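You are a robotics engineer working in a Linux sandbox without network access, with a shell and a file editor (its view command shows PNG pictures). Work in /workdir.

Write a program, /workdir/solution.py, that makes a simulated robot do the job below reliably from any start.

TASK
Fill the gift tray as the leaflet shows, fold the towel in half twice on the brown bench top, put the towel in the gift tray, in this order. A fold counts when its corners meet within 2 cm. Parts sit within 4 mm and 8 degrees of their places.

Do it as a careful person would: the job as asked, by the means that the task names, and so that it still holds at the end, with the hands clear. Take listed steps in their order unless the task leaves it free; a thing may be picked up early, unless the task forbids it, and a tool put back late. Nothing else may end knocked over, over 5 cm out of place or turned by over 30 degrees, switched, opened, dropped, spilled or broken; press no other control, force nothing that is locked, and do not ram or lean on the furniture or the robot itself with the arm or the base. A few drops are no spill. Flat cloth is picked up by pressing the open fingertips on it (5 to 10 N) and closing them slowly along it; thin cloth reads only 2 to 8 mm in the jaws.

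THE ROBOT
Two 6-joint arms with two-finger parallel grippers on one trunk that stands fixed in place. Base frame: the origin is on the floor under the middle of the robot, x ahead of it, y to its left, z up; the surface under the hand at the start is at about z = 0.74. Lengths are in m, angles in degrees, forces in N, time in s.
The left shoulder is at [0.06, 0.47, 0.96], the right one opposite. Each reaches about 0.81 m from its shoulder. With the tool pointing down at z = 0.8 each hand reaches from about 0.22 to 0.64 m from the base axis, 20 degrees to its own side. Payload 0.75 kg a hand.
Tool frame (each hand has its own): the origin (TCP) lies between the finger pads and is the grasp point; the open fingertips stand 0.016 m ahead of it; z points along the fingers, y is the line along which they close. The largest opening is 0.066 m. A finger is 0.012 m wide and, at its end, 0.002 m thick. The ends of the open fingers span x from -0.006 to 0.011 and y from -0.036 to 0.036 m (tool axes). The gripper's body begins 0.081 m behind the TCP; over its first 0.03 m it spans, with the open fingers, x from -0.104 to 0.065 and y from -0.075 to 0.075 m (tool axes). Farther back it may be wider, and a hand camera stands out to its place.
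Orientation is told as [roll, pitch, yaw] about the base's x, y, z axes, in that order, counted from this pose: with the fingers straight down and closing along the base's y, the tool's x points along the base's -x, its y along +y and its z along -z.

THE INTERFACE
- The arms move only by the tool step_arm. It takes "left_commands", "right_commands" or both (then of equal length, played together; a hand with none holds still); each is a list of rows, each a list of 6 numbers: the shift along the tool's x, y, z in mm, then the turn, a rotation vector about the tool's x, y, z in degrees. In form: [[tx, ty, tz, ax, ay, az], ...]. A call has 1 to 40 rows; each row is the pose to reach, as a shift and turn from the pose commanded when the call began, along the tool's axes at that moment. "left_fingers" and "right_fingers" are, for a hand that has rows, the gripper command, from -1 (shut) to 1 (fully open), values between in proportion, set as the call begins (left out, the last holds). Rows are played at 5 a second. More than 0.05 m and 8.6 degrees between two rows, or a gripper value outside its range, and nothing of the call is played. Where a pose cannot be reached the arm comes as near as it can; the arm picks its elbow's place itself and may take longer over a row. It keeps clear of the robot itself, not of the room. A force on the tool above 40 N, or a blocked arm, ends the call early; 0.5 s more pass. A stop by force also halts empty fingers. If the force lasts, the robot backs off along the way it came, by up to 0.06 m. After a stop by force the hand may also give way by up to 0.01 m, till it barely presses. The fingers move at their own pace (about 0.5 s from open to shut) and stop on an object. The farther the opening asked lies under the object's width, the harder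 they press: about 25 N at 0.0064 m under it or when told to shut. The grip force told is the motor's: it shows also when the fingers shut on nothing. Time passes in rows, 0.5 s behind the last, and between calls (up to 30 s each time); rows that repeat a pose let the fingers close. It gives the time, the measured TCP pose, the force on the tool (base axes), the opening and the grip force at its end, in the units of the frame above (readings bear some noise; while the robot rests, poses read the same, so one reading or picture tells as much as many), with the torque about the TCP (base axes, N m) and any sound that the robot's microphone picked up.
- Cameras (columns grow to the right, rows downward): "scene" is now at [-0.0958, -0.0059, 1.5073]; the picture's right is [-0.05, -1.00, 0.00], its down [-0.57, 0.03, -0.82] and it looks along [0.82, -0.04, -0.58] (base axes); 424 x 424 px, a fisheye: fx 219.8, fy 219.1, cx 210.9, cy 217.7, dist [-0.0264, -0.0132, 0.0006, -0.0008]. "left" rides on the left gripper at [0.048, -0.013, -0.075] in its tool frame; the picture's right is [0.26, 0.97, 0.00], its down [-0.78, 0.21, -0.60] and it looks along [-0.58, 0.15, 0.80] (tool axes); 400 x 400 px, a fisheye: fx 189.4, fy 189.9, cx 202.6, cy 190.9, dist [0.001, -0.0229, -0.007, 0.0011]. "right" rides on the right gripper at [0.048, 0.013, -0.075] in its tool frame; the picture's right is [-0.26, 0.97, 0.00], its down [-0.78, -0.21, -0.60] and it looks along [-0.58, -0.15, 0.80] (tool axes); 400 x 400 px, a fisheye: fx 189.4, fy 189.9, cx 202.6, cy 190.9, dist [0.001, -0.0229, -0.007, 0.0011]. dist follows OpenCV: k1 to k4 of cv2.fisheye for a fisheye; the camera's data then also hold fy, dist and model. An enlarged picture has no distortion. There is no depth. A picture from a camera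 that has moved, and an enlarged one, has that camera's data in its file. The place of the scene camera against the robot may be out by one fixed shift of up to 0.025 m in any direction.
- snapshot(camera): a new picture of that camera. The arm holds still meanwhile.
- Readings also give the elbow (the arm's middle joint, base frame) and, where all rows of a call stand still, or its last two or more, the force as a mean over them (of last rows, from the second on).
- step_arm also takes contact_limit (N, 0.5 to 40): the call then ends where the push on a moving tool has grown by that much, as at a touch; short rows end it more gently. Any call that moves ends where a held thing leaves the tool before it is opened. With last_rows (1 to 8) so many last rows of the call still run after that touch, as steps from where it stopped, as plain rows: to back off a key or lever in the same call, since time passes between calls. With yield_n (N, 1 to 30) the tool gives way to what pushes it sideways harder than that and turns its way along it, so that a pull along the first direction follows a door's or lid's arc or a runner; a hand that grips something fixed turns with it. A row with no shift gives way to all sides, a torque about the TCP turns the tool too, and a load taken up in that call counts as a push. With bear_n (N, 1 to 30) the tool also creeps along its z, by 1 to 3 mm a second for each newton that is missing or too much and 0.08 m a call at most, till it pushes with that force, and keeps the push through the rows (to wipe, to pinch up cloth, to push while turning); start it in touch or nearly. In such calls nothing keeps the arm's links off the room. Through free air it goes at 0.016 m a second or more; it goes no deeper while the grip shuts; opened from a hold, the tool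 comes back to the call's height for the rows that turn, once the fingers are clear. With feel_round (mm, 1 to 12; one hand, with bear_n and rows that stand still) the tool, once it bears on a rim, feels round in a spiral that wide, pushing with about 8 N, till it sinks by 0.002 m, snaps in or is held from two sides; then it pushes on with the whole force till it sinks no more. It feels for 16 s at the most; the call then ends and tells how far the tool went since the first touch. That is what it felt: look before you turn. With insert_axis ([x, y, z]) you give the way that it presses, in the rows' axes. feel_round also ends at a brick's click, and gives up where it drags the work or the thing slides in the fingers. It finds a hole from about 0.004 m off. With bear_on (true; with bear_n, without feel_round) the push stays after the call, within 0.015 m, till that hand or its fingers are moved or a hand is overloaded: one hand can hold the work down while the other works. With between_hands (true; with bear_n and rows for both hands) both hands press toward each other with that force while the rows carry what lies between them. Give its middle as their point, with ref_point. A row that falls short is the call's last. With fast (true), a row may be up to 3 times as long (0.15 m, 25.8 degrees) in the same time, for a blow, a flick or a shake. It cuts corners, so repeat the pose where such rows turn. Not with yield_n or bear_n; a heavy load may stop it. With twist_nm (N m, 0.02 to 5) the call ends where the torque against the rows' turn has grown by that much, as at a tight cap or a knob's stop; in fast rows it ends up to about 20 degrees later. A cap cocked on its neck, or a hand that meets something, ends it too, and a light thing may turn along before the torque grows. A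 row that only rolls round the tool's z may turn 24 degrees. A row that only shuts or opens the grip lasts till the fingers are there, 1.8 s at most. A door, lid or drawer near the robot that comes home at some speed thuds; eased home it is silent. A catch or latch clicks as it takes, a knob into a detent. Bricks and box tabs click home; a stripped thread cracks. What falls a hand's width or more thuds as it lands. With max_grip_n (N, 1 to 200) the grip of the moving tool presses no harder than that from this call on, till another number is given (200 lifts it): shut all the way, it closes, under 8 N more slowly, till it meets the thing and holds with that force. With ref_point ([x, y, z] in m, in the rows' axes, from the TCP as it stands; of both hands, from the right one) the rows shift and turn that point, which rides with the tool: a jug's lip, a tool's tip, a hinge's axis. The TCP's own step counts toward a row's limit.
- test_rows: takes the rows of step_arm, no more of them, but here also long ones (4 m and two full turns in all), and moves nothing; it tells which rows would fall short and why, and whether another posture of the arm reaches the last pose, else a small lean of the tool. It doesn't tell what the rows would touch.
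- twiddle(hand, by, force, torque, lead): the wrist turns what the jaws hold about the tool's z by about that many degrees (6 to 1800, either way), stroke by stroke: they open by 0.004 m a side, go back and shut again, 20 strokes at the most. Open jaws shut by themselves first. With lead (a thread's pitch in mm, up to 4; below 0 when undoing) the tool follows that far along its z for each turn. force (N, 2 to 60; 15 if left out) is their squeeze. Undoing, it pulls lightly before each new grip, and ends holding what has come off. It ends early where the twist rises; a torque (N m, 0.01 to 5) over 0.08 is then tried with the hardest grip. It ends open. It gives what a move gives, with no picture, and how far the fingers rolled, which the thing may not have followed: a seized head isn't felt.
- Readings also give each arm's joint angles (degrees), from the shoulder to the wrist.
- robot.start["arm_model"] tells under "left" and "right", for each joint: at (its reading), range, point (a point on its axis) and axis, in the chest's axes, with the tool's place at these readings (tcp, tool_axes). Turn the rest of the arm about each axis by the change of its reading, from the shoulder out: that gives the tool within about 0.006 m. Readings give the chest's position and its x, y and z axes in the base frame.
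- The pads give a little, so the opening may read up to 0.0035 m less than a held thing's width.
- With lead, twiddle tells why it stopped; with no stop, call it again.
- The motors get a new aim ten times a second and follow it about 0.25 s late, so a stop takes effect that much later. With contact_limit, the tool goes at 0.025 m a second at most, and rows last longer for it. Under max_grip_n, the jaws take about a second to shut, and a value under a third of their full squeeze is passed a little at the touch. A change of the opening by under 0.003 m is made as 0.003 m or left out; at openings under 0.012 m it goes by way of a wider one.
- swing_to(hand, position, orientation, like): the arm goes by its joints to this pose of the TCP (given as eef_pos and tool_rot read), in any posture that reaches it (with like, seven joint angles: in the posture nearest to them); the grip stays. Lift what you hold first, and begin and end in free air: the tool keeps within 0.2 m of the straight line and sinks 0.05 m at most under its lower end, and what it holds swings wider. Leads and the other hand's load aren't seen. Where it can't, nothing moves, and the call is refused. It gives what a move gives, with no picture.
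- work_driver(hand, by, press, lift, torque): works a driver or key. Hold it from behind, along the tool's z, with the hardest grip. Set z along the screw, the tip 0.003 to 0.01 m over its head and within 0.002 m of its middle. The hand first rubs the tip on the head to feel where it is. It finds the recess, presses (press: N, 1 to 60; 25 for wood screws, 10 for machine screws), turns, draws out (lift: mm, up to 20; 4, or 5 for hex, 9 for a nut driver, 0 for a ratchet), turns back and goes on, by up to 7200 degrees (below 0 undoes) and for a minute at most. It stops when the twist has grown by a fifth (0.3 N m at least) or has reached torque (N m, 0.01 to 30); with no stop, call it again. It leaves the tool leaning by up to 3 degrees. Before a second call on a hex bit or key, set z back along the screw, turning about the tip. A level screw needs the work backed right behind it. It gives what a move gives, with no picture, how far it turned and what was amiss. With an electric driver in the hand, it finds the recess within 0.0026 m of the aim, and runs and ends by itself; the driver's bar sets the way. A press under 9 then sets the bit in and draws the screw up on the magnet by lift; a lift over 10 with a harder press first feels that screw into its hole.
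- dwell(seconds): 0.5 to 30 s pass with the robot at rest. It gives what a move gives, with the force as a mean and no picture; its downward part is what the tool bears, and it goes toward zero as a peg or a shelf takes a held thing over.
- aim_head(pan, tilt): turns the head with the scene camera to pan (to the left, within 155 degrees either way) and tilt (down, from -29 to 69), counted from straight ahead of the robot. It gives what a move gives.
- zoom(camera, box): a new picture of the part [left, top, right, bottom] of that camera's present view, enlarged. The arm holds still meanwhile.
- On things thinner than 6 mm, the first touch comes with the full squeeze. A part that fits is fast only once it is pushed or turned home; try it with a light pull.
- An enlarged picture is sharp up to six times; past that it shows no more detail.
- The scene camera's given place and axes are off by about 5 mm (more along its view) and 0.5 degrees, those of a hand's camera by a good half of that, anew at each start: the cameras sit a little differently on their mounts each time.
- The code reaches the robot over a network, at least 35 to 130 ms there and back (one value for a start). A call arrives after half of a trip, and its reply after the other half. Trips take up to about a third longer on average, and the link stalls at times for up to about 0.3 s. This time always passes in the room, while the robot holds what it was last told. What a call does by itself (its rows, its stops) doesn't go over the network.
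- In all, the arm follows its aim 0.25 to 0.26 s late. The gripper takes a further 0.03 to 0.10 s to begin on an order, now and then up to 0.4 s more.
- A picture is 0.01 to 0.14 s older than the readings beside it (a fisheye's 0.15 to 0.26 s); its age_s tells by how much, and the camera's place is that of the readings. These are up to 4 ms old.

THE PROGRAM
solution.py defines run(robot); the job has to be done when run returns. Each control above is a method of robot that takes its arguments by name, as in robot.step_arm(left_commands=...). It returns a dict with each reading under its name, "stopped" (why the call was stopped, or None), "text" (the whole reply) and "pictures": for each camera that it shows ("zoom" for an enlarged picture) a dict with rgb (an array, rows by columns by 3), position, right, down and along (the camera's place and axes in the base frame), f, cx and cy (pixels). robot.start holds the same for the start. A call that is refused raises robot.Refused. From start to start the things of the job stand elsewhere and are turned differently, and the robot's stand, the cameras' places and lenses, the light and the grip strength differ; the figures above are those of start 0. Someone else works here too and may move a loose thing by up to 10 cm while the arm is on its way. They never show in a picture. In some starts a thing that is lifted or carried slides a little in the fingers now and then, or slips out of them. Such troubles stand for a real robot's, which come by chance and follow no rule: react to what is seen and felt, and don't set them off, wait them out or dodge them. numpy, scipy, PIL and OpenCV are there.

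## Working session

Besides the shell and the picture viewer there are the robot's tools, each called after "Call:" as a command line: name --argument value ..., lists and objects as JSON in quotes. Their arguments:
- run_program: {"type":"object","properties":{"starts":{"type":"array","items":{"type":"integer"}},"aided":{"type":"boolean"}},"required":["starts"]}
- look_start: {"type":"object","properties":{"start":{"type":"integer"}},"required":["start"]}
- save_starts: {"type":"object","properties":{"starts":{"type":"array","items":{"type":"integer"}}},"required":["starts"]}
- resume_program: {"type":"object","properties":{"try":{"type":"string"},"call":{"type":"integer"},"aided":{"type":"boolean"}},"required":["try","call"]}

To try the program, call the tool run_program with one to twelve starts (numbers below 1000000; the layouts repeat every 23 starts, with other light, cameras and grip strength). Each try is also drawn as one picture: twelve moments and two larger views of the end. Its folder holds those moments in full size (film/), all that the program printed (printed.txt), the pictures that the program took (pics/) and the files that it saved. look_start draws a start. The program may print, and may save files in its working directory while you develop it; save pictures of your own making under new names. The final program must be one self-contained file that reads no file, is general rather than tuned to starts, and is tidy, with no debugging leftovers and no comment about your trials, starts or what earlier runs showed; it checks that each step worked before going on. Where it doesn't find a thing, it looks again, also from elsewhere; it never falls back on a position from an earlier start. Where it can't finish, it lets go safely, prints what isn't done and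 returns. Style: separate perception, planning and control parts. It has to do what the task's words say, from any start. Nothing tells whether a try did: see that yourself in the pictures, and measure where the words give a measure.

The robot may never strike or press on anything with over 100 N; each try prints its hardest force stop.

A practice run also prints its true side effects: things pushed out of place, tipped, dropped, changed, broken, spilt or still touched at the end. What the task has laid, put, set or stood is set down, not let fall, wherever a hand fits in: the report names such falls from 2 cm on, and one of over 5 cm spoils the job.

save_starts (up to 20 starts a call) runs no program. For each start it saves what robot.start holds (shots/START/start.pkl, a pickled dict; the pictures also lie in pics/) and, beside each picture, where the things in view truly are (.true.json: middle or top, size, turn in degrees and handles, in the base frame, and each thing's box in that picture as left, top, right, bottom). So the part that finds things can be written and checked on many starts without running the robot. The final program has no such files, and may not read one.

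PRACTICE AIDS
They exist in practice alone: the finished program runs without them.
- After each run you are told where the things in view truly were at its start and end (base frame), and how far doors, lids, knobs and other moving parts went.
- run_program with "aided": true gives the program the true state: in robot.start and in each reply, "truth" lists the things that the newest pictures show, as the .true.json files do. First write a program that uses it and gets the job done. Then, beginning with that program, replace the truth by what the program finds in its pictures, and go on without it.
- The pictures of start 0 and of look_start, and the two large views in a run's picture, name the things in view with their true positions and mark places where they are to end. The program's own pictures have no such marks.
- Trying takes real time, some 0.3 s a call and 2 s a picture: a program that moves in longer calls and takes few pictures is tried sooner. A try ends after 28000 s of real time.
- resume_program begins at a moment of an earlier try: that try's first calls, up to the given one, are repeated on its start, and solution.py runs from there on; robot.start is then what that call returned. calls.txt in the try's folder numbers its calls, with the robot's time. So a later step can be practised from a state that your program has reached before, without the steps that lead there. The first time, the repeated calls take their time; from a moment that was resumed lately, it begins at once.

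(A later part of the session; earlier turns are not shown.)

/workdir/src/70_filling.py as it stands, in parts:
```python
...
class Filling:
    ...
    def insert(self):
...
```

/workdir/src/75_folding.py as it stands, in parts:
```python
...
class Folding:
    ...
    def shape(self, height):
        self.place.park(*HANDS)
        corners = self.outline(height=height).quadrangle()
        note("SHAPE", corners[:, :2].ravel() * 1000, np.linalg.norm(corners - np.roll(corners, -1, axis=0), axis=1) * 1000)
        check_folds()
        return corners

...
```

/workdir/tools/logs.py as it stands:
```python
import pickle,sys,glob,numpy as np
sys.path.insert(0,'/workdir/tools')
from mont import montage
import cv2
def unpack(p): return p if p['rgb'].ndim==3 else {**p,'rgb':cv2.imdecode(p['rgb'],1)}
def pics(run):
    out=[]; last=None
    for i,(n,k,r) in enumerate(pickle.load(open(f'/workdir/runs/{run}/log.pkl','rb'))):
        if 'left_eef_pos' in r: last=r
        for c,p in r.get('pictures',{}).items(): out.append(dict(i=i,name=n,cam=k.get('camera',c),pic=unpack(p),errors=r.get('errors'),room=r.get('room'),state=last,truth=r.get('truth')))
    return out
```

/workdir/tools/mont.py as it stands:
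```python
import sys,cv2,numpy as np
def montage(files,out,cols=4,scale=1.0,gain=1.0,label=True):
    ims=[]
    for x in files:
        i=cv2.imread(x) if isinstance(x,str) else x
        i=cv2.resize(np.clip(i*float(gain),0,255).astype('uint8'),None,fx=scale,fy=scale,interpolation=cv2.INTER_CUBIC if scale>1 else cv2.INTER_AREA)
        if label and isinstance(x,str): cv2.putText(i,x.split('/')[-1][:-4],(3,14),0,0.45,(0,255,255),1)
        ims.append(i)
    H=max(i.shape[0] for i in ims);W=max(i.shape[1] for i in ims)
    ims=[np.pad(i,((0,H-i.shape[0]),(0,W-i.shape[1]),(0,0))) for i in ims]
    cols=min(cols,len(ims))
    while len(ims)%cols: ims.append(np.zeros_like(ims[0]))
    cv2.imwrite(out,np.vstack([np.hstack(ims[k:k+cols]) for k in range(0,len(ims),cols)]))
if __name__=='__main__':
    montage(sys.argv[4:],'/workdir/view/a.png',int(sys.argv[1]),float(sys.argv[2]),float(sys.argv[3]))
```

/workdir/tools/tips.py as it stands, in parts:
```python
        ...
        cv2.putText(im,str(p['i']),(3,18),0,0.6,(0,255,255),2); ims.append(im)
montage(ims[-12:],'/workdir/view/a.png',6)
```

Call:
run_program --starts '[0,1,3,4,6,8,10,12,13,16,18,21]' --aided true

```text
start 0: the program ran to its end; ended at 573 s after 293 calls; force stops 0; side effects: hair towel is still touched; picture: runs/069_start0/film.png
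truly, at the start (base frame, m): gift tray middle [0.55, -0.398, 0.76], turned 172.0 degrees; hair mask jar middle [0.303, -0.225, 0.765], turned 142.0 degrees; shampoo bar box middle [0.496, 0.064, 0.775], turned -3.0 degrees; hair oil bottle middle [0.472, -0.166, 0.785], turned 153.0 degrees; hair tie box middle [0.487, -0.057, 0.78], turned -56.0 degrees; hair mist bottle middle [0.552, -0.065, 0.789], turned -114.0 degrees; conditioner bottle middle [0.604, 0.025, 0.799], turned -84.0 degrees; towel middle [0.405, 0.247, 0.758], its own corners [[0.282, 0.316, 0.754], [0.403, 0.266, 0.743], [0.572, 0.179, 0.743], [0.341, 0.088, 0.743]], 37% lying open; brown bench top top [0.605, 0.02, 0.74], turned -90.0 degrees; gift tray top [0.517, -0.393, 0.744], turned 172.0 degrees
truly, at the end (base frame, m): gift tray middle [0.55, -0.396, 0.76], turned 172.0 degrees; hair mask jar middle [0.654, -0.287, 0.769], turned -46.0 degrees; shampoo bar box middle [0.647, -0.343, 0.779], turned 173.0 degrees; hair oil bottle middle [0.64, -0.39, 0.789], turned 115.0 degrees; hair tie box middle [0.634, -0.438, 0.784], turned -9.0 degrees; towel middle [0.467, 0.021, 0.768], its own corners [[0.352, 0.119, 0.747], [0.405, -0.118, 0.743], [0.411, -0.12, 0.747], [0.379, -0.006, 0.86]], 37% lying open; gift tray top [0.518, -0.392, 0.744], turned 172.0 degrees; gift set leaflet middle [0.825, -0.243, 0.873], turned -85.0 degrees
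Traceback (most recent call last): | line 2765, in run | line 2617, in run | line 2607, in run | line 2565, in fold_again | line 1960, in carry | line 1955, in sweep | <run_path>.Setback: the hands cannot take the towel that way

start 1: the program ran to its end; ended at 466 s after 225 calls; force stops 0; side effects: none; picture: runs/069_start1/film.png
truly, at the start (base frame, m): gift tray middle [0.532, -0.267, 0.76], turned -95.0 degrees; hair mask jar middle [0.364, 0.114, 0.765], turned 147.0 degrees; shampoo bar box middle [0.431, 0.013, 0.775], turned 162.0 degrees; hair oil bottle middle [0.644, 0.155, 0.785], turned 2.0 degrees; hair tie box middle [0.48, 0.089, 0.78], turned -3.0 degrees; hair mist bottle middle [0.636, -0.016, 0.789], turned -88.0 degrees; conditioner bottle middle [0.606, 0.064, 0.799], turned 85.0 degrees; towel middle [0.485, 0.382, 0.758], its own corners [[0.395, 0.468, 0.775], [0.488, 0.401, 0.743], [0.653, 0.297, 0.743], [0.413, 0.232, 0.743]], 36% lying open; brown bench top top [0.655, 0.12, 0.74], turned -90.0 degrees; gift tray top [0.529, -0.3, 0.744], turned -95.0 degrees
truly, at the end (base frame, m): gift tray middle [0.532, -0.267, 0.76], turned -95.0 degrees; hair mask jar middle [0.364, 0.114, 0.765], turned 147.0 degrees; shampoo bar box middle [0.431, 0.013, 0.775], turned 162.0 degrees; hair oil bottle middle [0.343, 0.032, 0.785], turned 1.0 degrees; hair tie box middle [0.342, -0.068, 0.78], turned -59.0 degrees; hair mist bottle middle [0.545, -0.481, 0.789], turned 138.0 degrees; conditioner bottle middle [0.606, 0.064, 0.799], turned 85.0 degrees; towel middle [0.485, 0.382, 0.758], its own corners [[0.395, 0.468, 0.775], [0.488, 0.401, 0.743], [0.653, 0.297, 0.743], [0.413, 0.232, 0.743]], 36%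 lying open; brown bench top top [0.655, 0.12, 0.74], turned -90.0 degrees; gift tray top [0.529, -0.3, 0.744], turned -95.0 degrees; gift set leaflet middle [0.881, -0.102, 0.873], turned -82.0 degrees; wide lock lid middle [0.5, -0.795, 0.757], turned -99.0 degrees; sun fluid box middle [0.585, -0.72, 0.789], turned -75.0 degrees
Setback: something is in the way to the hair tie box.
Setback: the conditioner bottle is not where it was.
Setback: the conditioner bottle is not where it was.
Setback: the conditioner bottle is not where it was.
Setback: the conditioner bottle is not where it was.
Setback: the conditioner bottle is not where it was.
Setback: the conditioner bottle is not where it was.
Setback: the conditioner bottle is not where it was.
Setback: the conditioner bottle is not where it was.
Setback: the conditioner bottle is not where it was.
Setback: the conditioner bottle is not where it was.
Traceback (most recent call last): | line 2765, in run | line 2616, in run | line 2283, in run | line 2165, in persist | <run_path>.Defeat: the conditioner bottle is not where it was

start 3: the program ran to its end; ended at 640 s after 309 calls; force stops 0; side effects: none; picture: runs/069_start3/film.png
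truly, at the start (base frame, m): gift tray middle [0.514, -0.3, 0.76], turned 5.0 degrees; hair mask jar middle [0.325, -0.06, 0.765], turned 24.0 degrees; shampoo bar box middle [0.459, 0.03, 0.775], turned 87.0 degrees; hair oil bottle middle [0.49, -0.068, 0.785], turned 140.0 degrees; hair tie box middle [0.415, -0.057, 0.78], turned -67.0 degrees; hair mist bottle middle [0.596, -0.05, 0.789], turned -71.0 degrees; conditioner bottle middle [0.604, 0.024, 0.799], turned 5.0 degrees; towel middle [0.453, 0.331, 0.757], its own corners [[0.343, 0.429, 0.743], [0.461, 0.357, 0.743], [0.618, 0.245, 0.743], [0.375, 0.184, 0.743]], 37% lying open; brown bench top top [0.655, 0.07, 0.74], turned -90.0 degrees; gift tray top [0.547, -0.298, 0.744], turned 5.0 degrees
truly, at the end (base frame, m): gift tray middle [0.515, -0.3, 0.76], turned 5.0 degrees; hair mask jar middle [0.436, -0.429, 0.769], turned 25.0 degrees; shampoo bar box middle [0.432, -0.372, 0.779], turned -176.0 degrees; hair oil bottle middle [0.429, -0.325, 0.789], turned 174.0 degrees; hair tie box middle [0.425, -0.277, 0.784], turned -175.0 degrees; hair mist bottle middle [0.422, -0.232, 0.793], turned -22.0 degrees; conditioner bottle middle [0.418, -0.18, 0.803], turned -65.0 degrees; towel middle [0.573, -0.308, 0.767], its own corners [[0.505, -0.18, 0.751], [0.556, -0.246, 0.746], [0.538, -0.207, 0.753], [0.488, -0.188, 0.748]], 24% lying open; brown bench top top [0.655, 0.07, 0.74], turned -90.0 degrees; gift tray top [0.548, -0.297, 0.744], turned 5.0 degrees; wide lock lid middle [0.5, -0.845, 0.757], turned -99.0 degrees; sun fluid box middle [0.585, -0.77, 0.789], turned -75.0 degrees

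start 4: the program ran to its end; ended at 571 s after 300 calls; force stops 0; side effects: none; picture: runs/069_start4/film.png
truly, at the start (base frame, m): gift tray middle [0.478, -0.363, 0.76], turned -142.0 degrees; hair mask jar middle [0.312, -0.037, 0.765], turned 173.0 degrees; shampoo bar box middle [0.582, -0.044, 0.775], turned -75.0 degrees; hair oil bottle middle [0.498, 0.0, 0.785], turned -76.0 degrees; hair tie box middle [0.437, 0.035, 0.78], turned 178.0 degrees; hair mist bottle middle [0.56, -0.122, 0.789], turned -100.0 degrees; conditioner bottle middle [0.487, -0.079, 0.799], turned -165.0 degrees; towel middle [0.41, 0.303, 0.757], its own corners [[0.314, 0.411, 0.743], [0.417, 0.326, 0.743], [0.562, 0.206, 0.743], [0.317, 0.168, 0.743]], 37% lying open; brown bench top top [0.605, 0.02, 0.74], turned -90.0 degrees; gift tray top [0.452, -0.384, 0.744], turned -142.0 degrees
truly, at the end (base frame, m): gift tray middle [0.471, -0.364, 0.76], turned -142.0 degrees; hair mask jar middle [0.466, -0.213, 0.769], turned 121.0 degrees; shampoo bar box middle [0.5, -0.257, 0.779], turned -142.0 degrees; hair oil bottle middle [0.53, -0.296, 0.789], turned -114.0 degrees; hair tie box middle [0.559, -0.333, 0.784], turned -140.0 degrees; hair mist bottle middle [0.586, -0.369, 0.793], turned 176.0 degrees; conditioner bottle middle [0.619, -0.409, 0.803], turned 129.0 degrees; towel middle [0.493, 0.021, 0.753], its own corners [[0.439, 0.156, 0.743], [0.384, -0.071, 0.743], [0.39, -0.076, 0.745], [0.39, -0.015, 0.761]], 31% lying open; brown bench top top [0.605, 0.02, 0.74], turned -90.0 degrees; gift tray top [0.445, -0.384, 0.744], turned -142.0 degrees; sun fluid box middle [0.535, -0.82, 0.789], turned -75.0 degrees; wide lock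 lid middle [0.45, -0.895, 0.757], turned -99.0 degrees
Traceback (most recent call last): | line 2765, in run | line 2617, in run | line 2608, in run | line 2574, in deliver | line 2071, in find_tray | <run_path>.Setback: the gift tray is not to be seen

start 6: the program ran to its end; ended at 331 s after 181 calls; force stops 0; side effects: none; picture: runs/069_start6/film.png
truly, at the start (base frame, m): gift tray middle [0.453, -0.351, 0.76], turned 79.0 degrees; hair mask jar middle [0.401, 0.001, 0.765], turned 70.0 degrees; shampoo bar box middle [0.292, -0.13, 0.775], turned -47.0 degrees; hair oil bottle middle [0.462, -0.153, 0.785], turned -167.0 degrees; hair tie box middle [0.515, -0.036, 0.78], turned -120.0 degrees; hair mist bottle middle [0.6, -0.008, 0.789], turned -84.0 degrees; conditioner bottle middle [0.616, -0.088, 0.799], turned 164.0 degrees; towel middle [0.375, 0.266, 0.759], its own corners [[0.261, 0.33, 0.767], [0.369, 0.286, 0.743], [0.527, 0.227, 0.743], [0.339, 0.105, 0.743]], 34% lying open; brown bench top top [0.605, 0.02, 0.74], turned -90.0 degrees; gift tray top [0.46, -0.319, 0.744], turned 79.0 degrees
truly, at the end (base frame, m): gift tray middle [0.452, -0.352, 0.76], turned 79.0 degrees; hair mask jar middle [0.555, -0.461, 0.769], turned 29.0 degrees; shampoo bar box middle [0.499, -0.451, 0.779], turned -102.0 degrees; hair oil bottle middle [0.452, -0.442, 0.789], turned 136.0 degrees; hair tie box middle [0.405, -0.433, 0.784], turned -99.0 degrees; hair mist bottle middle [0.361, -0.423, 0.793], turned 175.0 degrees; conditioner bottle middle [0.31, -0.413, 0.803], turned 63.0 degrees; towel middle [0.375, 0.266, 0.759], its own corners [[0.261, 0.33, 0.767], [0.369, 0.286, 0.743], [0.527, 0.227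, 0.743], [0.339, 0.105, 0.743]], 34% lying open; brown bench top top [0.605, 0.02, 0.74], turned -90.0 degrees; gift tray top [0.458, -0.319, 0.744], turned 79.0 degrees; sun fluid box middle [0.535, -0.82, 0.789], turned -75.0 degrees; wide lock lid middle [0.45, -0.895, 0.757], turned -99.0 degrees
Traceback (most recent call last): | line 2765, in run | line 2617, in run | line 2606, in run | line 2537, in fold_once | line 2498, in take_hem | <run_path>.Setback: no short edge of the towel lies open

start 8: the program ran to its end; ended at 569 s after 296 calls; force stops 0; side effects: none; picture: runs/069_start8/film.png
truly, at the start (base frame, m): gift tray middle [0.475, -0.491, 0.76], turned -64.0 degrees; hair mask jar middle [0.444, -0.115, 0.765], turned -96.0 degrees; shampoo bar box middle [0.404, -0.274, 0.775], turned 165.0 degrees; hair oil bottle middle [0.275, -0.068, 0.785], turned 37.0 degrees; hair tie box middle [0.333, -0.139, 0.78], turned 71.0 degrees; hair mist bottle middle [0.523, -0.187, 0.789], turned -119.0 degrees; conditioner bottle middle [0.594, -0.158, 0.799], turned -87.0 degrees; towel middle [0.477, 0.162, 0.757], its own corners [[0.38, 0.271, 0.743], [0.486, 0.183, 0.743], [0.594, 0.053, 0.743], [0.385, 0.018, 0.743]], 37% lying open; brown bench top top [0.605, -0.08, 0.74], turned -90.0 degrees; gift tray top [0.489, -0.52, 0.744], turned -64.0 degrees
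truly, at the end (base frame, m): gift tray middle [0.474, -0.491, 0.76], turned -65.0 degrees; hair mask jar middle [0.327, -0.463, 0.769], turned -113.0 degrees; shampoo bar box middle [0.377, -0.439, 0.779], turned 115.0 degrees; hair oil bottle middle [0.42, -0.419, 0.789], turned 1.0 degrees; hair tie box middle [0.464, -0.398, 0.784], turned -64.0 degrees; hair mist bottle middle [0.503, -0.38, 0.793], turned -124.0 degrees; conditioner bottle middle [0.552, -0.356, 0.803], turned -107.0 degrees; towel middle [0.506, -0.519, 0.761], its own corners [[0.557, -0.47, 0.747], [0.389, -0.609, 0.747], [0.378, -0.607, 0.752], [0.398, -0.601, 0.797]], 31% lying open; brown bench top top [0.605, -0.08, 0.74], turned -90.0 degrees; gift tray top [0.489, -0.52, 0.744], turned -65.0 degrees
Setback: the jaws missed the hair mask jar.

start 10: the program ran to its end; ended at 522 s after 265 calls; force stops 0; side effects: none; picture: runs/069_start10/film.png
truly, at the start (base frame, m): gift tray middle [0.477, -0.346, 0.76], turned -5.0 degrees; hair mask jar middle [0.304, -0.05, 0.765], turned -170.0 degrees; shampoo bar box middle [0.471, 0.057, 0.775], turned 73.0 degrees; hair oil bottle middle [0.421, -0.09, 0.785], turned -14.0 degrees; hair tie box middle [0.526, -0.119, 0.78], turned -69.0 degrees; hair mist bottle middle [0.498, -0.022, 0.789], turned -75.0 degrees; conditioner bottle middle [0.603, -0.1, 0.799], turned 2.0 degrees; towel middle [0.377, 0.276, 0.758], its own corners [[0.275, 0.381, 0.743], [0.384, 0.295, 0.743], [0.523, 0.168, 0.743], [0.274, 0.146, 0.743]], 37% lying open; brown bench top top [0.605, 0.02, 0.74], turned -90.0 degrees; gift tray top [0.51, -0.348, 0.744], turned -5.0 degrees
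truly, at the end (base frame, m): gift tray middle [0.475, -0.346, 0.76], turned -5.0 degrees; hair mask jar middle [0.378, -0.461, 0.769], turned 175.0 degrees; shampoo bar box middle [0.383, -0.404, 0.779], turned -4.0 degrees; hair oil bottle middle [0.386, -0.356, 0.789], turned 12.0 degrees; hair tie box middle [0.39, -0.31, 0.784], turned 175.0 degrees; hair mist bottle middle [0.394, -0.264, 0.793], turned -50.0 degrees; conditioner bottle middle [0.398, -0.212, 0.803], turned 43.0 degrees; towel middle [0.427, 0.048, 0.747], its own corners [[0.296, 0.13, 0.743], [0.391, -0.107, 0.743], [0.387, -0.113, 0.758], [0.282, 0.115, 0.768]], 49% lying open; brown bench top top [0.605, 0.02, 0.74], turned -90.0 degrees; gift tray top [0.508, -0.348, 0.744], turned -5.0 degrees; sun fluid box middle [0.535, -0.82, 0.789], turned -75.0 degrees; wide lock lid middle [0.45, -0.895, 0.757], turned -99.0 degrees
Setback: something is in the way to the conditioner bottle.
Setback: something is in the way to the conditioner bottle.
Traceback (most recent call last): | line 2765, in run | line 2617, in run | line 2607, in run | line 2557, in fold_again | line 2490, in nip_square | line 1895, in hover | line 1890, in pose | <run_path>.Setback: the right hand does not reach the towel

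start 12: the program ran to its end; ended at 648 s after 329 calls; force stops 0; side effects: none; picture: runs/069_start12/film.png
truly, at the start (base frame, m): gift tray middle [0.428, -0.246, 0.76], turned -90.0 degrees; hair mask jar middle [0.351, -0.063, 0.765], turned -108.0 degrees; shampoo bar box middle [0.395, 0.144, 0.775], turned -47.0 degrees; hair oil bottle middle [0.491, 0.089, 0.785], turned -55.0 degrees; hair tie box middle [0.318, 0.083, 0.78], turned -28.0 degrees; hair mist bottle middle [0.451, -0.005, 0.789], turned -66.0 degrees; conditioner bottle middle [0.552, 0.052, 0.799], turned -78.0 degrees; towel middle [0.336, 0.352, 0.758], its own corners [[0.257, 0.47, 0.743], [0.342, 0.371, 0.743], [0.459, 0.218, 0.743], [0.216, 0.231, 0.743]], 37% lying open; brown bench top top [0.555, 0.12, 0.74], turned -90.0 degrees; gift tray top [0.428, -0.279, 0.744], turned -90.0 degrees
truly, at the end (base frame, m): gift tray middle [0.429, -0.245, 0.76], turned -90.0 degrees; hair mask jar middle [0.307, -0.157, 0.769], turned -108.0 degrees; shampoo bar box middle [0.363, -0.158, 0.779], turned -90.0 degrees; hair oil bottle middle [0.411, -0.156, 0.789], turned -101.0 degrees; hair tie box middle [0.458, -0.156, 0.784], turned -90.0 degrees; hair mist bottle middle [0.504, -0.156, 0.793], turned -110.0 degrees; conditioner bottle middle [0.556, -0.157, 0.803], turned -122.0 degrees; towel middle [0.429, -0.284, 0.76], its own corners [[0.542, -0.271, 0.785], [0.421, -0.308, 0.747], [0.547, -0.213, 0.747], [0.546, -0.24, 0.783]], 26% lying open; brown bench top top [0.555, 0.12, 0.74], turned -90.0 degrees; gift tray top [0.429, -0.278, 0.744], turned -90.0 degrees; sun fluid box middle [0.485, -0.72, 0.789], turned -75.0 degrees; wide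 lock lid middle [0.4, -0.795, 0.757], turned -99.0 degrees; tall security case middle [0.505, -0.81, 0.783], turned -78.0 degrees

start 13: the program ran to its end; ended at 606 s after 303 calls; force stops 0; side effects: none; picture: runs/069_start13/film.png
truly, at the start (base frame, m): gift tray middle [0.556, -0.271, 0.76], turned -116.0 degrees; hair mask jar middle [0.316, 0.121, 0.765], turned -97.0 degrees; shampoo bar box middle [0.485, 0.02, 0.775], turned 104.0 degrees; hair oil bottle middle [0.356, 0.015, 0.785], turned 72.0 degrees; hair tie box middle [0.312, -0.162, 0.78], turned 166.0 degrees; hair mist bottle middle [0.585, 0.054, 0.789], turned -65.0 degrees; conditioner bottle middle [0.658, 0.116, 0.799], turned -68.0 degrees; towel middle [0.538, 0.317, 0.759], its own corners [[0.465, 0.442, 0.743], [0.545, 0.336, 0.743], [0.659, 0.185, 0.743], [0.413, 0.217, 0.743]], 34% lying open; brown bench top top [0.655, 0.07, 0.74], turned -90.0 degrees; gift tray top [0.541, -0.3, 0.744], turned -116.0 degrees
truly, at the end (base frame, m): gift tray middle [0.558, -0.27, 0.76], turned -116.0 degrees; hair mask jar middle [0.487, -0.137, 0.769], turned -123.0 degrees; shampoo bar box middle [0.537, -0.162, 0.779], turned 65.0 degrees; hair oil bottle middle [0.581, -0.182, 0.789], turned 33.0 degrees; hair tie box middle [0.623, -0.203, 0.784], turned -116.0 degrees; conditioner bottle middle [0.711, -0.245, 0.803], turned -155.0 degrees; towel middle [0.512, 0.064, 0.753], its own corners [[0.43, 0.202, 0.743], [0.433, -0.032, 0.743], [0.425, -0.039, 0.755], [0.456, -0.055, 0.744]], 35% lying open; brown bench top top [0.655, 0.07, 0.74], turned -90.0 degrees; gift tray top [0.544, -0.3, 0.744], turned -116.0 degrees; sun fluid box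 middle [0.585, -0.77, 0.789], turned -75.0 degrees; wide lock lid middle [0.5, -0.845, 0.757], turned -99.0 degrees
Traceback (most recent call last): | line 2765, in run | line 2617, in run | line 2608, in run | line 2600, in shape | TypeError: 'NoneType' object is not subscriptable

start 16: the program ran to its end; ended at 385 s after 220 calls; force stops 0; side effects: none; picture: runs/069_start16/film.png
truly, at the start (base frame, m): gift tray middle [0.48, -0.325, 0.76], turned -73.0 degrees; hair mask jar middle [0.41, 0.019, 0.765], turned -107.0 degrees; shampoo bar box middle [0.578, -0.01, 0.775], turned -3.0 degrees; hair oil bottle middle [0.384, -0.063, 0.785], turned 105.0 degrees; hair tie box middle [0.329, -0.043, 0.78], turned 116.0 degrees; hair mist bottle middle [0.617, -0.078, 0.789], turned -120.0 degrees; conditioner bottle middle [0.457, -0.075, 0.799], turned 110.0 degrees; towel middle [0.479, 0.275, 0.758], its own corners [[0.35, 0.345, 0.743], [0.478, 0.296, 0.743], [0.623, 0.212, 0.743], [0.414, 0.121, 0.743]], 36% lying open; brown bench top top [0.605, 0.02, 0.74], turned -90.0 degrees; gift tray top [0.49, -0.356, 0.744], turned -73.0 degrees
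truly, at the end (base frame, m): gift tray middle [0.478, -0.326, 0.76], turned -73.0 degrees; hair mask jar middle [0.335, -0.277, 0.769], turned 150.0 degrees; shampoo bar box middle [0.391, -0.261, 0.779], turned 107.0 degrees; hair oil bottle middle [0.435, -0.248, 0.789], turned 121.0 degrees; hair tie box middle [0.481, -0.234, 0.784], turned 107.0 degrees; hair mist bottle middle [0.525, -0.22, 0.793], turned -149.0 degrees; conditioner bottle middle [0.575, -0.205, 0.803], turned 102.0 degrees; towel middle [0.479, 0.275, 0.758], its own corners [[0.35, 0.345, 0.743], [0.478, 0.296, 0.743], [0.623, 0.212, 0.743], [0.414, 0.121, 0.743]], 36% lying open; brown bench top top [0.605, 0.02, 0.74], turned -90.0 degrees; gift tray top [0.488, -0.358, 0.744], turned -73.0 degrees; sun fluid box middle [0.535, -0.82, 0.789], turned -75.0 degrees; wide lock lid middle [0.45, -0.895, 0.757], turned -99.0 degrees
Setback: something is in the way to the hair mist bottle.
Traceback (most recent call last): | line 2765, in run | line 2617, in run | line 2606, in run | line 2537, in fold_once | line 2498, in take_hem | <run_path>.Setback: no short edge of the towel lies open

start 18: the program ran to its end; ended at 640 s after 335 calls; force stops 0; side effects: none; picture: runs/069_start18/film.png
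truly, at the start (base frame, m): gift tray middle [0.448, -0.332, 0.76], turned -85.0 degrees; hair mask jar middle [0.327, -0.105, 0.765], turned -113.0 degrees; shampoo bar box middle [0.289, 0.036, 0.775], turned 145.0 degrees; hair oil bottle middle [0.444, 0.035, 0.785], turned -71.0 degrees; hair tie box middle [0.556, -0.084, 0.78], turned -37.0 degrees; hair mist bottle middle [0.548, -0.144, 0.789], turned -118.0 degrees; conditioner bottle middle [0.441, -0.051, 0.799], turned -67.0 degrees; towel middle [0.363, 0.272, 0.758], its own corners [[0.255, 0.351, 0.766], [0.36, 0.293, 0.743], [0.505, 0.228, 0.743], [0.316, 0.116, 0.743]], 33% lying open; brown bench top top [0.605, 0.02, 0.74], turned -90.0 degrees; gift tray top [0.451, -0.365, 0.744], turned -85.0 degrees; gift set leaflet middle [0.773, -0.285, 0.873], turned -78.0 degrees
truly, at the end (base frame, m): gift tray middle [0.449, -0.333, 0.76], turned -84.0 degrees; hair mask jar middle [0.318, -0.257, 0.769], turned 161.0 degrees; shampoo bar box middle [0.374, -0.252, 0.779], turned 96.0 degrees; hair oil bottle middle [0.423, -0.248, 0.789], turned -125.0 degrees; hair tie box middle [0.469, -0.243, 0.784], turned -85.0 degrees; hair mist bottle middle [0.515, -0.238, 0.793], turned -128.0 degrees; conditioner bottle middle [0.567, -0.233, 0.803], turned -106.0 degrees; towel middle [0.462, -0.368, 0.757], its own corners [[0.567, -0.312, 0.769], [0.576, -0.311, 0.747], [0.582, -0.323, 0.756], [0.578, -0.294, 0.747]], 27% lying open; brown bench top top [0.605, 0.02, 0.74], turned -90.0 degrees; gift tray top [0.452, -0.366, 0.744], turned -84.0 degrees; sun fluid box middle [0.535, -0.82, 0.789], turned -75.0 degrees; wide lock lid middle [0.45, -0.895, 0.757], turned -99.0 degrees
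Setback: the gift tray is not where it was.
Setback: the gift tray is not where it was.
Setback: the arm stopped in row 12 (right hand): the held thing left the tool; the commanded pose is now the measured one.

start 21: the program ran to its end; ended at 587 s after 294 calls; force stops 0; side effects: hair towel is still touched; picture: runs/069_start21/film.png
truly, at the start (base frame, m): gift tray middle [0.441, -0.224, 0.76], turned 79.0 degrees; hair mask jar middle [0.492, 0.061, 0.765], turned -29.0 degrees; shampoo bar box middle [0.611, 0.081, 0.775], turned 19.0 degrees; hair oil bottle middle [0.348, -0.002, 0.785], turned 137.0 degrees; hair tie box middle [0.298, 0.061, 0.78], turned 58.0 degrees; hair mist bottle middle [0.596, 0.015, 0.789], turned -58.0 degrees; conditioner bottle middle [0.455, -0.026, 0.799], turned -86.0 degrees; towel middle [0.413, 0.395, 0.757], its own corners [[0.353, 0.523, 0.743], [0.425, 0.412, 0.743], [0.507, 0.255, 0.743], [0.285, 0.289, 0.743]], 36% lying open; brown bench top top [0.605, 0.12, 0.74], turned -90.0 degrees; gift tray top [0.447, -0.192, 0.744], turned 79.0 degrees; gift set leaflet middle [0.796, -0.097, 0.873], turned -98.0 degrees
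truly, at the end (base frame, m): gift tray middle [0.44, -0.224, 0.76], turned 79.0 degrees; hair mask jar middle [0.543, -0.334, 0.769], turned 47.0 degrees; shampoo bar box middle [0.487, -0.324, 0.779], turned 79.0 degrees; hair oil bottle middle [0.44, -0.314, 0.789], turned 81.0 degrees; hair tie box middle [0.394, -0.305, 0.784], turned 81.0 degrees; hair mist bottle middle [0.349, -0.297, 0.793], turned -173.0 degrees; conditioner bottle middle [0.299, -0.287, 0.803], turned -110.0 degrees; towel middle [0.348, 0.173, 0.754], its own corners [[0.263, 0.018, 0.773], [0.287, 0.157, 0.744], [0.524, 0.34, 0.743], [0.452, 0.093, 0.743]], 49% lying open; brown bench top top [0.605, 0.12, 0.74], turned -90.0 degrees; gift tray top [0.446, -0.192, 0.744], turned 79.0 degrees; gift set leaflet middle [0.796, -0.097, 0.873], turned -98.0 degrees
Setback: the arm stopped in row 5 (left hand): the held thing left the tool; the commanded pose is now the measured one.
Setback: the jaws missed the hair mask jar.
Traceback (most recent call last): | line 2765, in run | line 2617, in run | line 2606, in run | line 2537, in fold_once | line 2505, in take_hem | line 2482, in approach | line 2429, in found | <run_path>.Setback: the towel's corner is not where it should be
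```

```bash
cd /workdir; cat > tools/b.sh <<'EOF'
# b.sh NNN [pattern] -> key notes of a batch
cd /workdir; for r in runs/$1_*; do echo "== $r"; grep "${2:-Setback\|Defeat\|line \|STAT square\|STAT packet\|STAT end\|Not done}" $r/notes.txt | sed 's/array//g; s/np.float64//g; s/ tips \[\] \[[0-9., ]*\]//; s/, /,/g; s/.*| line [0-9]*,in run | //' | cut -c1-${3:-200}; done
EOF
sh tools/b.sh $(ls runs | tail -1 | cut -c1-3)
```

```text
== runs/069_start0
[267 516s] STAT square 25 c2 [402,-121,3] c1 [1,255,3] c3 [4,-3,8] c4 [-2,245,19] gaps [10,5,255,248,258,245]
line 2565,in fold_again | line 1960,in carry | line 1955,in sweep | <run_path>.Setback: the hands cannot take the towel that way
== runs/069_start1
[41 100s] Setback: something is in the way to the hair tie box.
[117 263s] Setback: the conditioner bottle is not where it was.
[129 285s] Setback: the conditioner bottle is not where it was.
[141 308s] Setback: the conditioner bottle is not where it was.
[153 330s] Setback: the conditioner bottle is not where it was.
[165 352s] Setback: the conditioner bottle is not where it was.
[177 375s] Setback: the conditioner bottle is not where it was.
[189 398s] Setback: the conditioner bottle is not where it was.
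[201 421s] Setback: the conditioner bottle is not where it was.
[213 443s] Setback: the conditioner bottle is not where it was.
[225 466s] Setback: the conditioner bottle is not where it was.
line 2165,in persist | <run_path>.Defeat: the conditioner bottle is not where it was
== runs/069_start10
[181 342s] Setback: something is in the way to the conditioner bottle.
[195 369s] Setback: something is in the way to the conditioner bottle.
[265 522s] STAT square 25 c2 [391,-107,3] c1 [12,255,3] c3 [-6,-4,18] c4 [-7,247,28] gaps [21,7,255,251,259,247]
line 2557,in fold_again | line 2490,in nip_square | line 1895,in hover | line 1890,in pose | <run_path>.Setback: the right hand does not reach the towel
== runs/069_start12
[264 502s] STAT square 24 c2 [430,-72,3] c1 [0,257,3] c3 [5,1,9] c4 [-3,249,8] gaps [9,5,257,248,256,249]
[301 578s] STAT packet 22 c2 [421,-61,3] c1 [18,37,53] c3 [3,-2,8] c4 [6,10,52] gaps [29,4,41,13,42,12]
[327 647s] STAT end -180 c2 [421,-308,7] c1 [-121,-37,45] c3 [-126,-95,7] c4 [-125,-68,43] gaps [31,158,127,27,58,142]
== runs/069_start13
[269 529s] STAT square 23 c2 [434,-48,3] c1 [-8,256,3] c3 [1,-1,29] c4 [-16,245,26] gaps [14,1,256,247,257,246]
line 2600,in shape | TypeError: 'NoneType' object is not subscriptable
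== runs/069_start16
[162 292s] Setback: something is in the way to the hair mist bottle.
line 2537,in fold_once | line 2498,in take_hem | <run_path>.Setback: no short edge of the towel lies open
== runs/069_start18
[73 144s] Setback: the gift tray is not where it was.
[88 174s] Setback: the gift tray is not where it was.
[98 192s] Setback: the arm stopped in row 12 (right hand): the held thing left the tool; the commanded pose is now the measured one.
[270 490s] STAT square 22 c2 [422,-64,3] c1 [2,255,3] c3 [5,4,9] c4 [-6,245,6] gaps [13,6,255,242,251,245]
[307 571s] STAT packet 18 c2 [426,-53,3] c1 [15,-6,23] c3 [-1,1,8] c4 [1,-31,6] gaps [29,1,16,32,17,31]
[333 640s] STAT end -174 c2 [576,-311,7] c1 [9,0,29] c3 [-5,13,16] c4 [-4,-17,7] gaps [21,13,9,29,19,17]
== runs/069_start21
[66 150s] Setback: the arm stopped in row 5 (left hand): the held thing left the tool; the commanded pose is now the measured one.
[82 184s] Setback: the jaws missed the hair mask jar.
line 2537,in fold_once | line 2505,in take_hem | line 2482,in approach | line 2429,in found | <run_path>.Setback: the towel's corner is not where it should be
== runs/069_start3
[244 481s] STAT square 24 c2 [412,-104,3] c1 [10,255,3] c3 [4,-2,9] c4 [4,248,9] gaps [9,4,256,250,257,248]
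[281 565s] STAT packet 22 c2 [412,-96,3] c1 [-6,-17,14] c3 [3,-1,8] c4 [-6,-48,6] gaps [31,3,18,48,18,49]
[307 639s] STAT end -85 c2 [556,-246,6] c1 [-70,-46,11] c3 [-40,-15,13] c4 [-63,-63,8] gaps [19,43,83,53,43,89]
== runs/069_start4
[260 489s] STAT square 19 c2 [388,-85,3] c1 [2,256,3] c3 [5,-4,7] c4 [-5,245,4] gaps [13,6,256,249,260,245]
line 2574,in deliver | line 2071,in find_tray | <run_path>.Setback: the gift tray is not to be seen
== runs/069_start6
line 2537,in fold_once | line 2498,in take_hem | <run_path>.Setback: no short edge of the towel lies open
== runs/069_start8
[64 128s] Setback: the jaws missed the hair mask jar.
[232 422s] STAT square 21 c2 [421,-54,3] c1 [-3,256,3] c3 [4,9,16] c4 [-3,258,8] gaps [1,10,256,248,247,258]
[269 500s] STAT packet 34 c2 [418,-38,3] c1 [162,160,3] c3 [-3,12,9] c4 [1,-24,8] gaps [244,12,228,35,222,24]
[294 569s] STAT end 25 c2 [389,-609,7] c1 [211,54,7] c3 [-9,6,12] c4 [12,3,57] gaps [206,11,218,21,225,12]
```

```bash
cd /workdir; for s in 0 3 4 8 12 13 18; do echo "== $s"; sed -n '/STAT square/,/STAT packet/p' runs/069_start$s/notes.txt | grep "STAT\|pressed right\|stack right\|pinched" | sed 's/array//g; s/np.float64//g; s/, /,/g; s/ [0-9]*s\]/]/; s/STAT //' | cut -c1-150; done
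```

```text
== 0
[267] square 25 c2 [402,-121,3] c1 [1,255,3] c3 [4,-3,8] c4 [-2,245,19] tips [] [0.0324,0.0317] gaps [10,5,255,248,258,245]
[270] corner stack right [291.2 114. ] [292.8 111.6]
[274]   pressed right -0.5149 [ 0.2 -1.3  0.4] tilt 18.7024 reach 8.8201
[278]   pinched right 0.0043
[287]   pinched left 0.0043
[290] nipped 25 c2 [400,-109,3] c1 [27,229,9] c3 [4,-4,7] c4 [21,229,37] tips [[232,232,16],[26,223,12]] [0.0043,0.0041] gaps [7,5,231,234,234,230]
[293] corner stack right [ 408.2 -123.5] [ 410.7 -122.2]
== 3
[244] square 24 c2 [412,-104,3] c1 [10,255,3] c3 [4,-2,9] c4 [4,248,9] tips [] [0.0319,0.0323] gaps [9,4,256,250,257,248]
[247] corner stack right [309.9 131.5] [311.5 130.4]
[251]   pressed right -1.2335 [ 1.3 -0.2 -0.2] tilt 27.4528 reach 9.1566
[255]   pinched right 0.0042
[264]   pinched left 0.0042
[267] nipped 24 c2 [406,-91,3] c1 [41,229,13] c3 [4,-2,9] c4 [34,222,20] tips [[236,221,13],[34,221,11]] [0.0042,0.0042] gaps [10,4,232,226,233,225]
[270] corner stack right [ 409.1 -105.4] [ 411.3 -105.6]
[272] land2 24 c2 [410,-101,3] c1 [39,15,26] c3 [4,-2,8] c4 [36,13,39] tips [[216,12,26],[29,16,29]] [0.0038,0.0042] gaps [4,4,42,35,39,38]
[281] packet 22 c2 [412,-96,3] c1 [-6,-17,14] c3 [3,-1,8] c4 [-6,-48,6] tips [] [0.0319,0.0319] gaps [31,3,18,48,18,49]
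== 4
[260] square 19 c2 [388,-85,3] c1 [2,256,3] c3 [5,-4,7] c4 [-5,245,4] tips [] [0.0324,0.0319] gaps [13,6,256,249,260,245]
[263] corner stack right [301.4 153.1] [300.9 153.9]
[267]   pressed right 0.3037 [-0.1  0.5  0.8] tilt 30.4003 reach 6.639
[271]   pinched right 0.0041
[280]   pinched left 0.0043
[283] nipped 19 c2 [383,-74,3] c1 [11,247,3] c3 [5,-5,5] c4 [22,219,13] tips [[233,226,13],[29,220,10]] [0.0041,0.0039] gaps [30,7,247,225,251,220]
[286] corner stack right [385.1 -84.9] [389.4 -84.5]
[288] land2 19 c2 [381,-71,3] c1 [118,184,32] c3 [4,-7,6] c4 [28,4,31] tips [[228,5,24],[32,2,25]] [0.0039,0.0039] gaps [202,8,219,26,222,28]
== 8
[232] square 21 c2 [421,-54,3] c1 [-3,256,3] c3 [4,9,16] c4 [-3,258,8] tips [] [0.0323,0.0316] gaps [1,10,256,248,247,258]
[235] corner stack right [324.7 186.9] [319.9 179.8]
[239]   pressed right -1.0021 [ 2.   2.  -3.6] tilt 45.2321 reach 5.3071
[243]   pinched right 0.0046
[252]   pinched left 0.0048
[255] nipped 21 c2 [419,-39,3] c1 [8,250,3] c3 [-1,9,13] c4 [25,232,14] tips [[230,234,8],[18,224,5]] [0.0044,0.0042] gaps [25,9,250,225,242,234]
[258] corner stack right [416.  -41.2] [414.6 -41.5]
[260] land2 21 c2 [418,-39,3] c1 [119,196,3] c3 [-5,10,14] c4 [34,18,25] tips [[226,23,24],[24,18,25]] [0.004,0.0038] gaps [197,11,229,39,223,38]
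[269] packet 34 c2 [418,-38,3] c1 [162,160,3] c3 [-3,12,9] c4 [1,-24,8] tips [] [0.032,0.0318] gaps [244,12,228,35,222,24]
== 12
[264] square 24 c2 [430,-72,3] c1 [0,257,3] c3 [5,1,9] c4 [-3,249,8] tips [] [0.0316,0.0316] gaps [9,5,257,248,256,249]
[267] corner stack right [319.2 160.1] [321.6 158.2]
[271]   pressed right -0.3238 [0.9 1.2 1.2] tilt 39.2863 reach 8.4575
[275]   pinched right 0.0043
[284]   pinched left 0.0049
[287] nipped 24 c2 [422,-58,3] c1 [26,231,10] c3 [3,0,9] c4 [28,223,17] tips [[232,224,12],[28,219,10]] [0.0046,0.0041] gaps [9,3,232,224,232,224]
[290] corner stack right [422.1 -62.5] [427.9 -67.2]
[292] land2 24 c2 [424,-61,3] c1 [44,20,27] c3 [3,-3,8] c4 [37,11,35] tips [[218,10,25],[32,13,31]] [0.0043,0.0041] gaps [11,4,48,36,46,38]
[301] packet 22 c2 [421,-61,3] c1 [18,37,53] c3 [3,-2,8] c4 [6,10,52] tips [] [0.0321,0.0321] gaps [29,4,41,13,42,12]
== 13
[269] square 23 c2 [434,-48,3] c1 [-8,256,3] c3 [1,-1,29] c4 [-16,245,26] tips [] [0.0321,0.0321] gaps [14,1,256,247,257,246]
[272] corner stack right [305.6 177.2] [304.5 179.4]
[276]   pressed right 0.3333 [1.1 3.6 0.7] tilt 39.2863 reach 5.6943
[280]   pinched right 0.0042
[289]   pinched left 0.0046
[292] nipped 23 c2 [425,-35,3] c1 [19,244,15] c3 [-3,-3,23] c4 [7,228,27] tips [[205,228,13],[8,229,12]] [0.0044,0.0042] gaps [20,4,244,231,248,228]
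[295] corner stack right [402.2 -37. ] [403.5 -37.7]
[297] land2 23 c2 [423,-29,3] c1 [84,207,27] c3 [-8,-3,16] c4 [14,4,36] tips [[200,19,23],[9,14,26]] [0.0042,0.0021] gaps [214,8,223,23,229,14]
== 18
[270] square 22 c2 [422,-64,3] c1 [2,255,3] c3 [5,4,9] c4 [-6,245,6] tips [] [0.0321,0.0318] gaps [13,6,255,242,251,245]
[273] corner stack right [318.9 174.2] [316.9 166.5]
[277]   pressed right -1.4049 [ 1.9  0.6 -2.4] tilt 39.2863 reach 6.3863
[281]   pinched right 0.0043
[290]   pinched left 0.0045
[293] nipped 22 c2 [418,-48,3] c1 [24,231,12] c3 [2,2,9] c4 [26,218,18] tips [[232,226,12],[24,219,7]] [0.0043,0.0042] gaps [13,3,232,217,229,220]
[296] corner stack right [417.4 -59.4] [420.2 -62. ]
[298] land2 22 c2 [420,-54,3] c1 [47,12,27] c3 [0,1,9] c4 [31,6,32] tips [[221,12,25],[25,11,24]] [0.0043,0.0039] gaps [17,1,49,31,48,32]
[307] packet 18 c2 [426,-53,3] c1 [15,-6,23] c3 [-1,1,8] c4 [1,-31,6] tips [] [0.0323,0.0319] gaps [29,1,16,32,17,31]
```

```bash
cd /workdir; cat > tools/multi.py <<'EOF'
# multi.py cols size run:i,j,k ... : montage over several runs
import sys; sys.path.insert(0,'/workdir/tools')
from logs import *
cols,size=int(sys.argv[1]),int(sys.argv[2]); ims=[]
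for a in sys.argv[3:]:
    run,sel=a.split(':'); sel=[int(x) for x in sel.split(',')]
    P=pics(run)
    for i in sel:
        p=[p for p in P if p['i']<=i][-1]
        im=p['pic']['rgb'][...,::-1].astype(np.float32); im=np.clip(im*min(3,235/np.percentile(im[60:340,60:340],97)),0,255).astype(np.uint8)
        im=cv2.resize(im,(size,size),interpolation=cv2.INTER_AREA if size<im.shape[1] else cv2.INTER_CUBIC); cv2.putText(im,run[9:]+':'+str(p['i']),(3,16),0,0.6,(0,255,255),2); ims.append(im)
montage(ims,'/workdir/view/a.png',cols)
EOF
python3 tools/multi.py 4 330 069_start4:260,297 069_start8:232,269 069_start13:269,303 069_start3:272,281 069_start12:292,301 069_start10:265 069_start18:307
```

```text
(no output)
```

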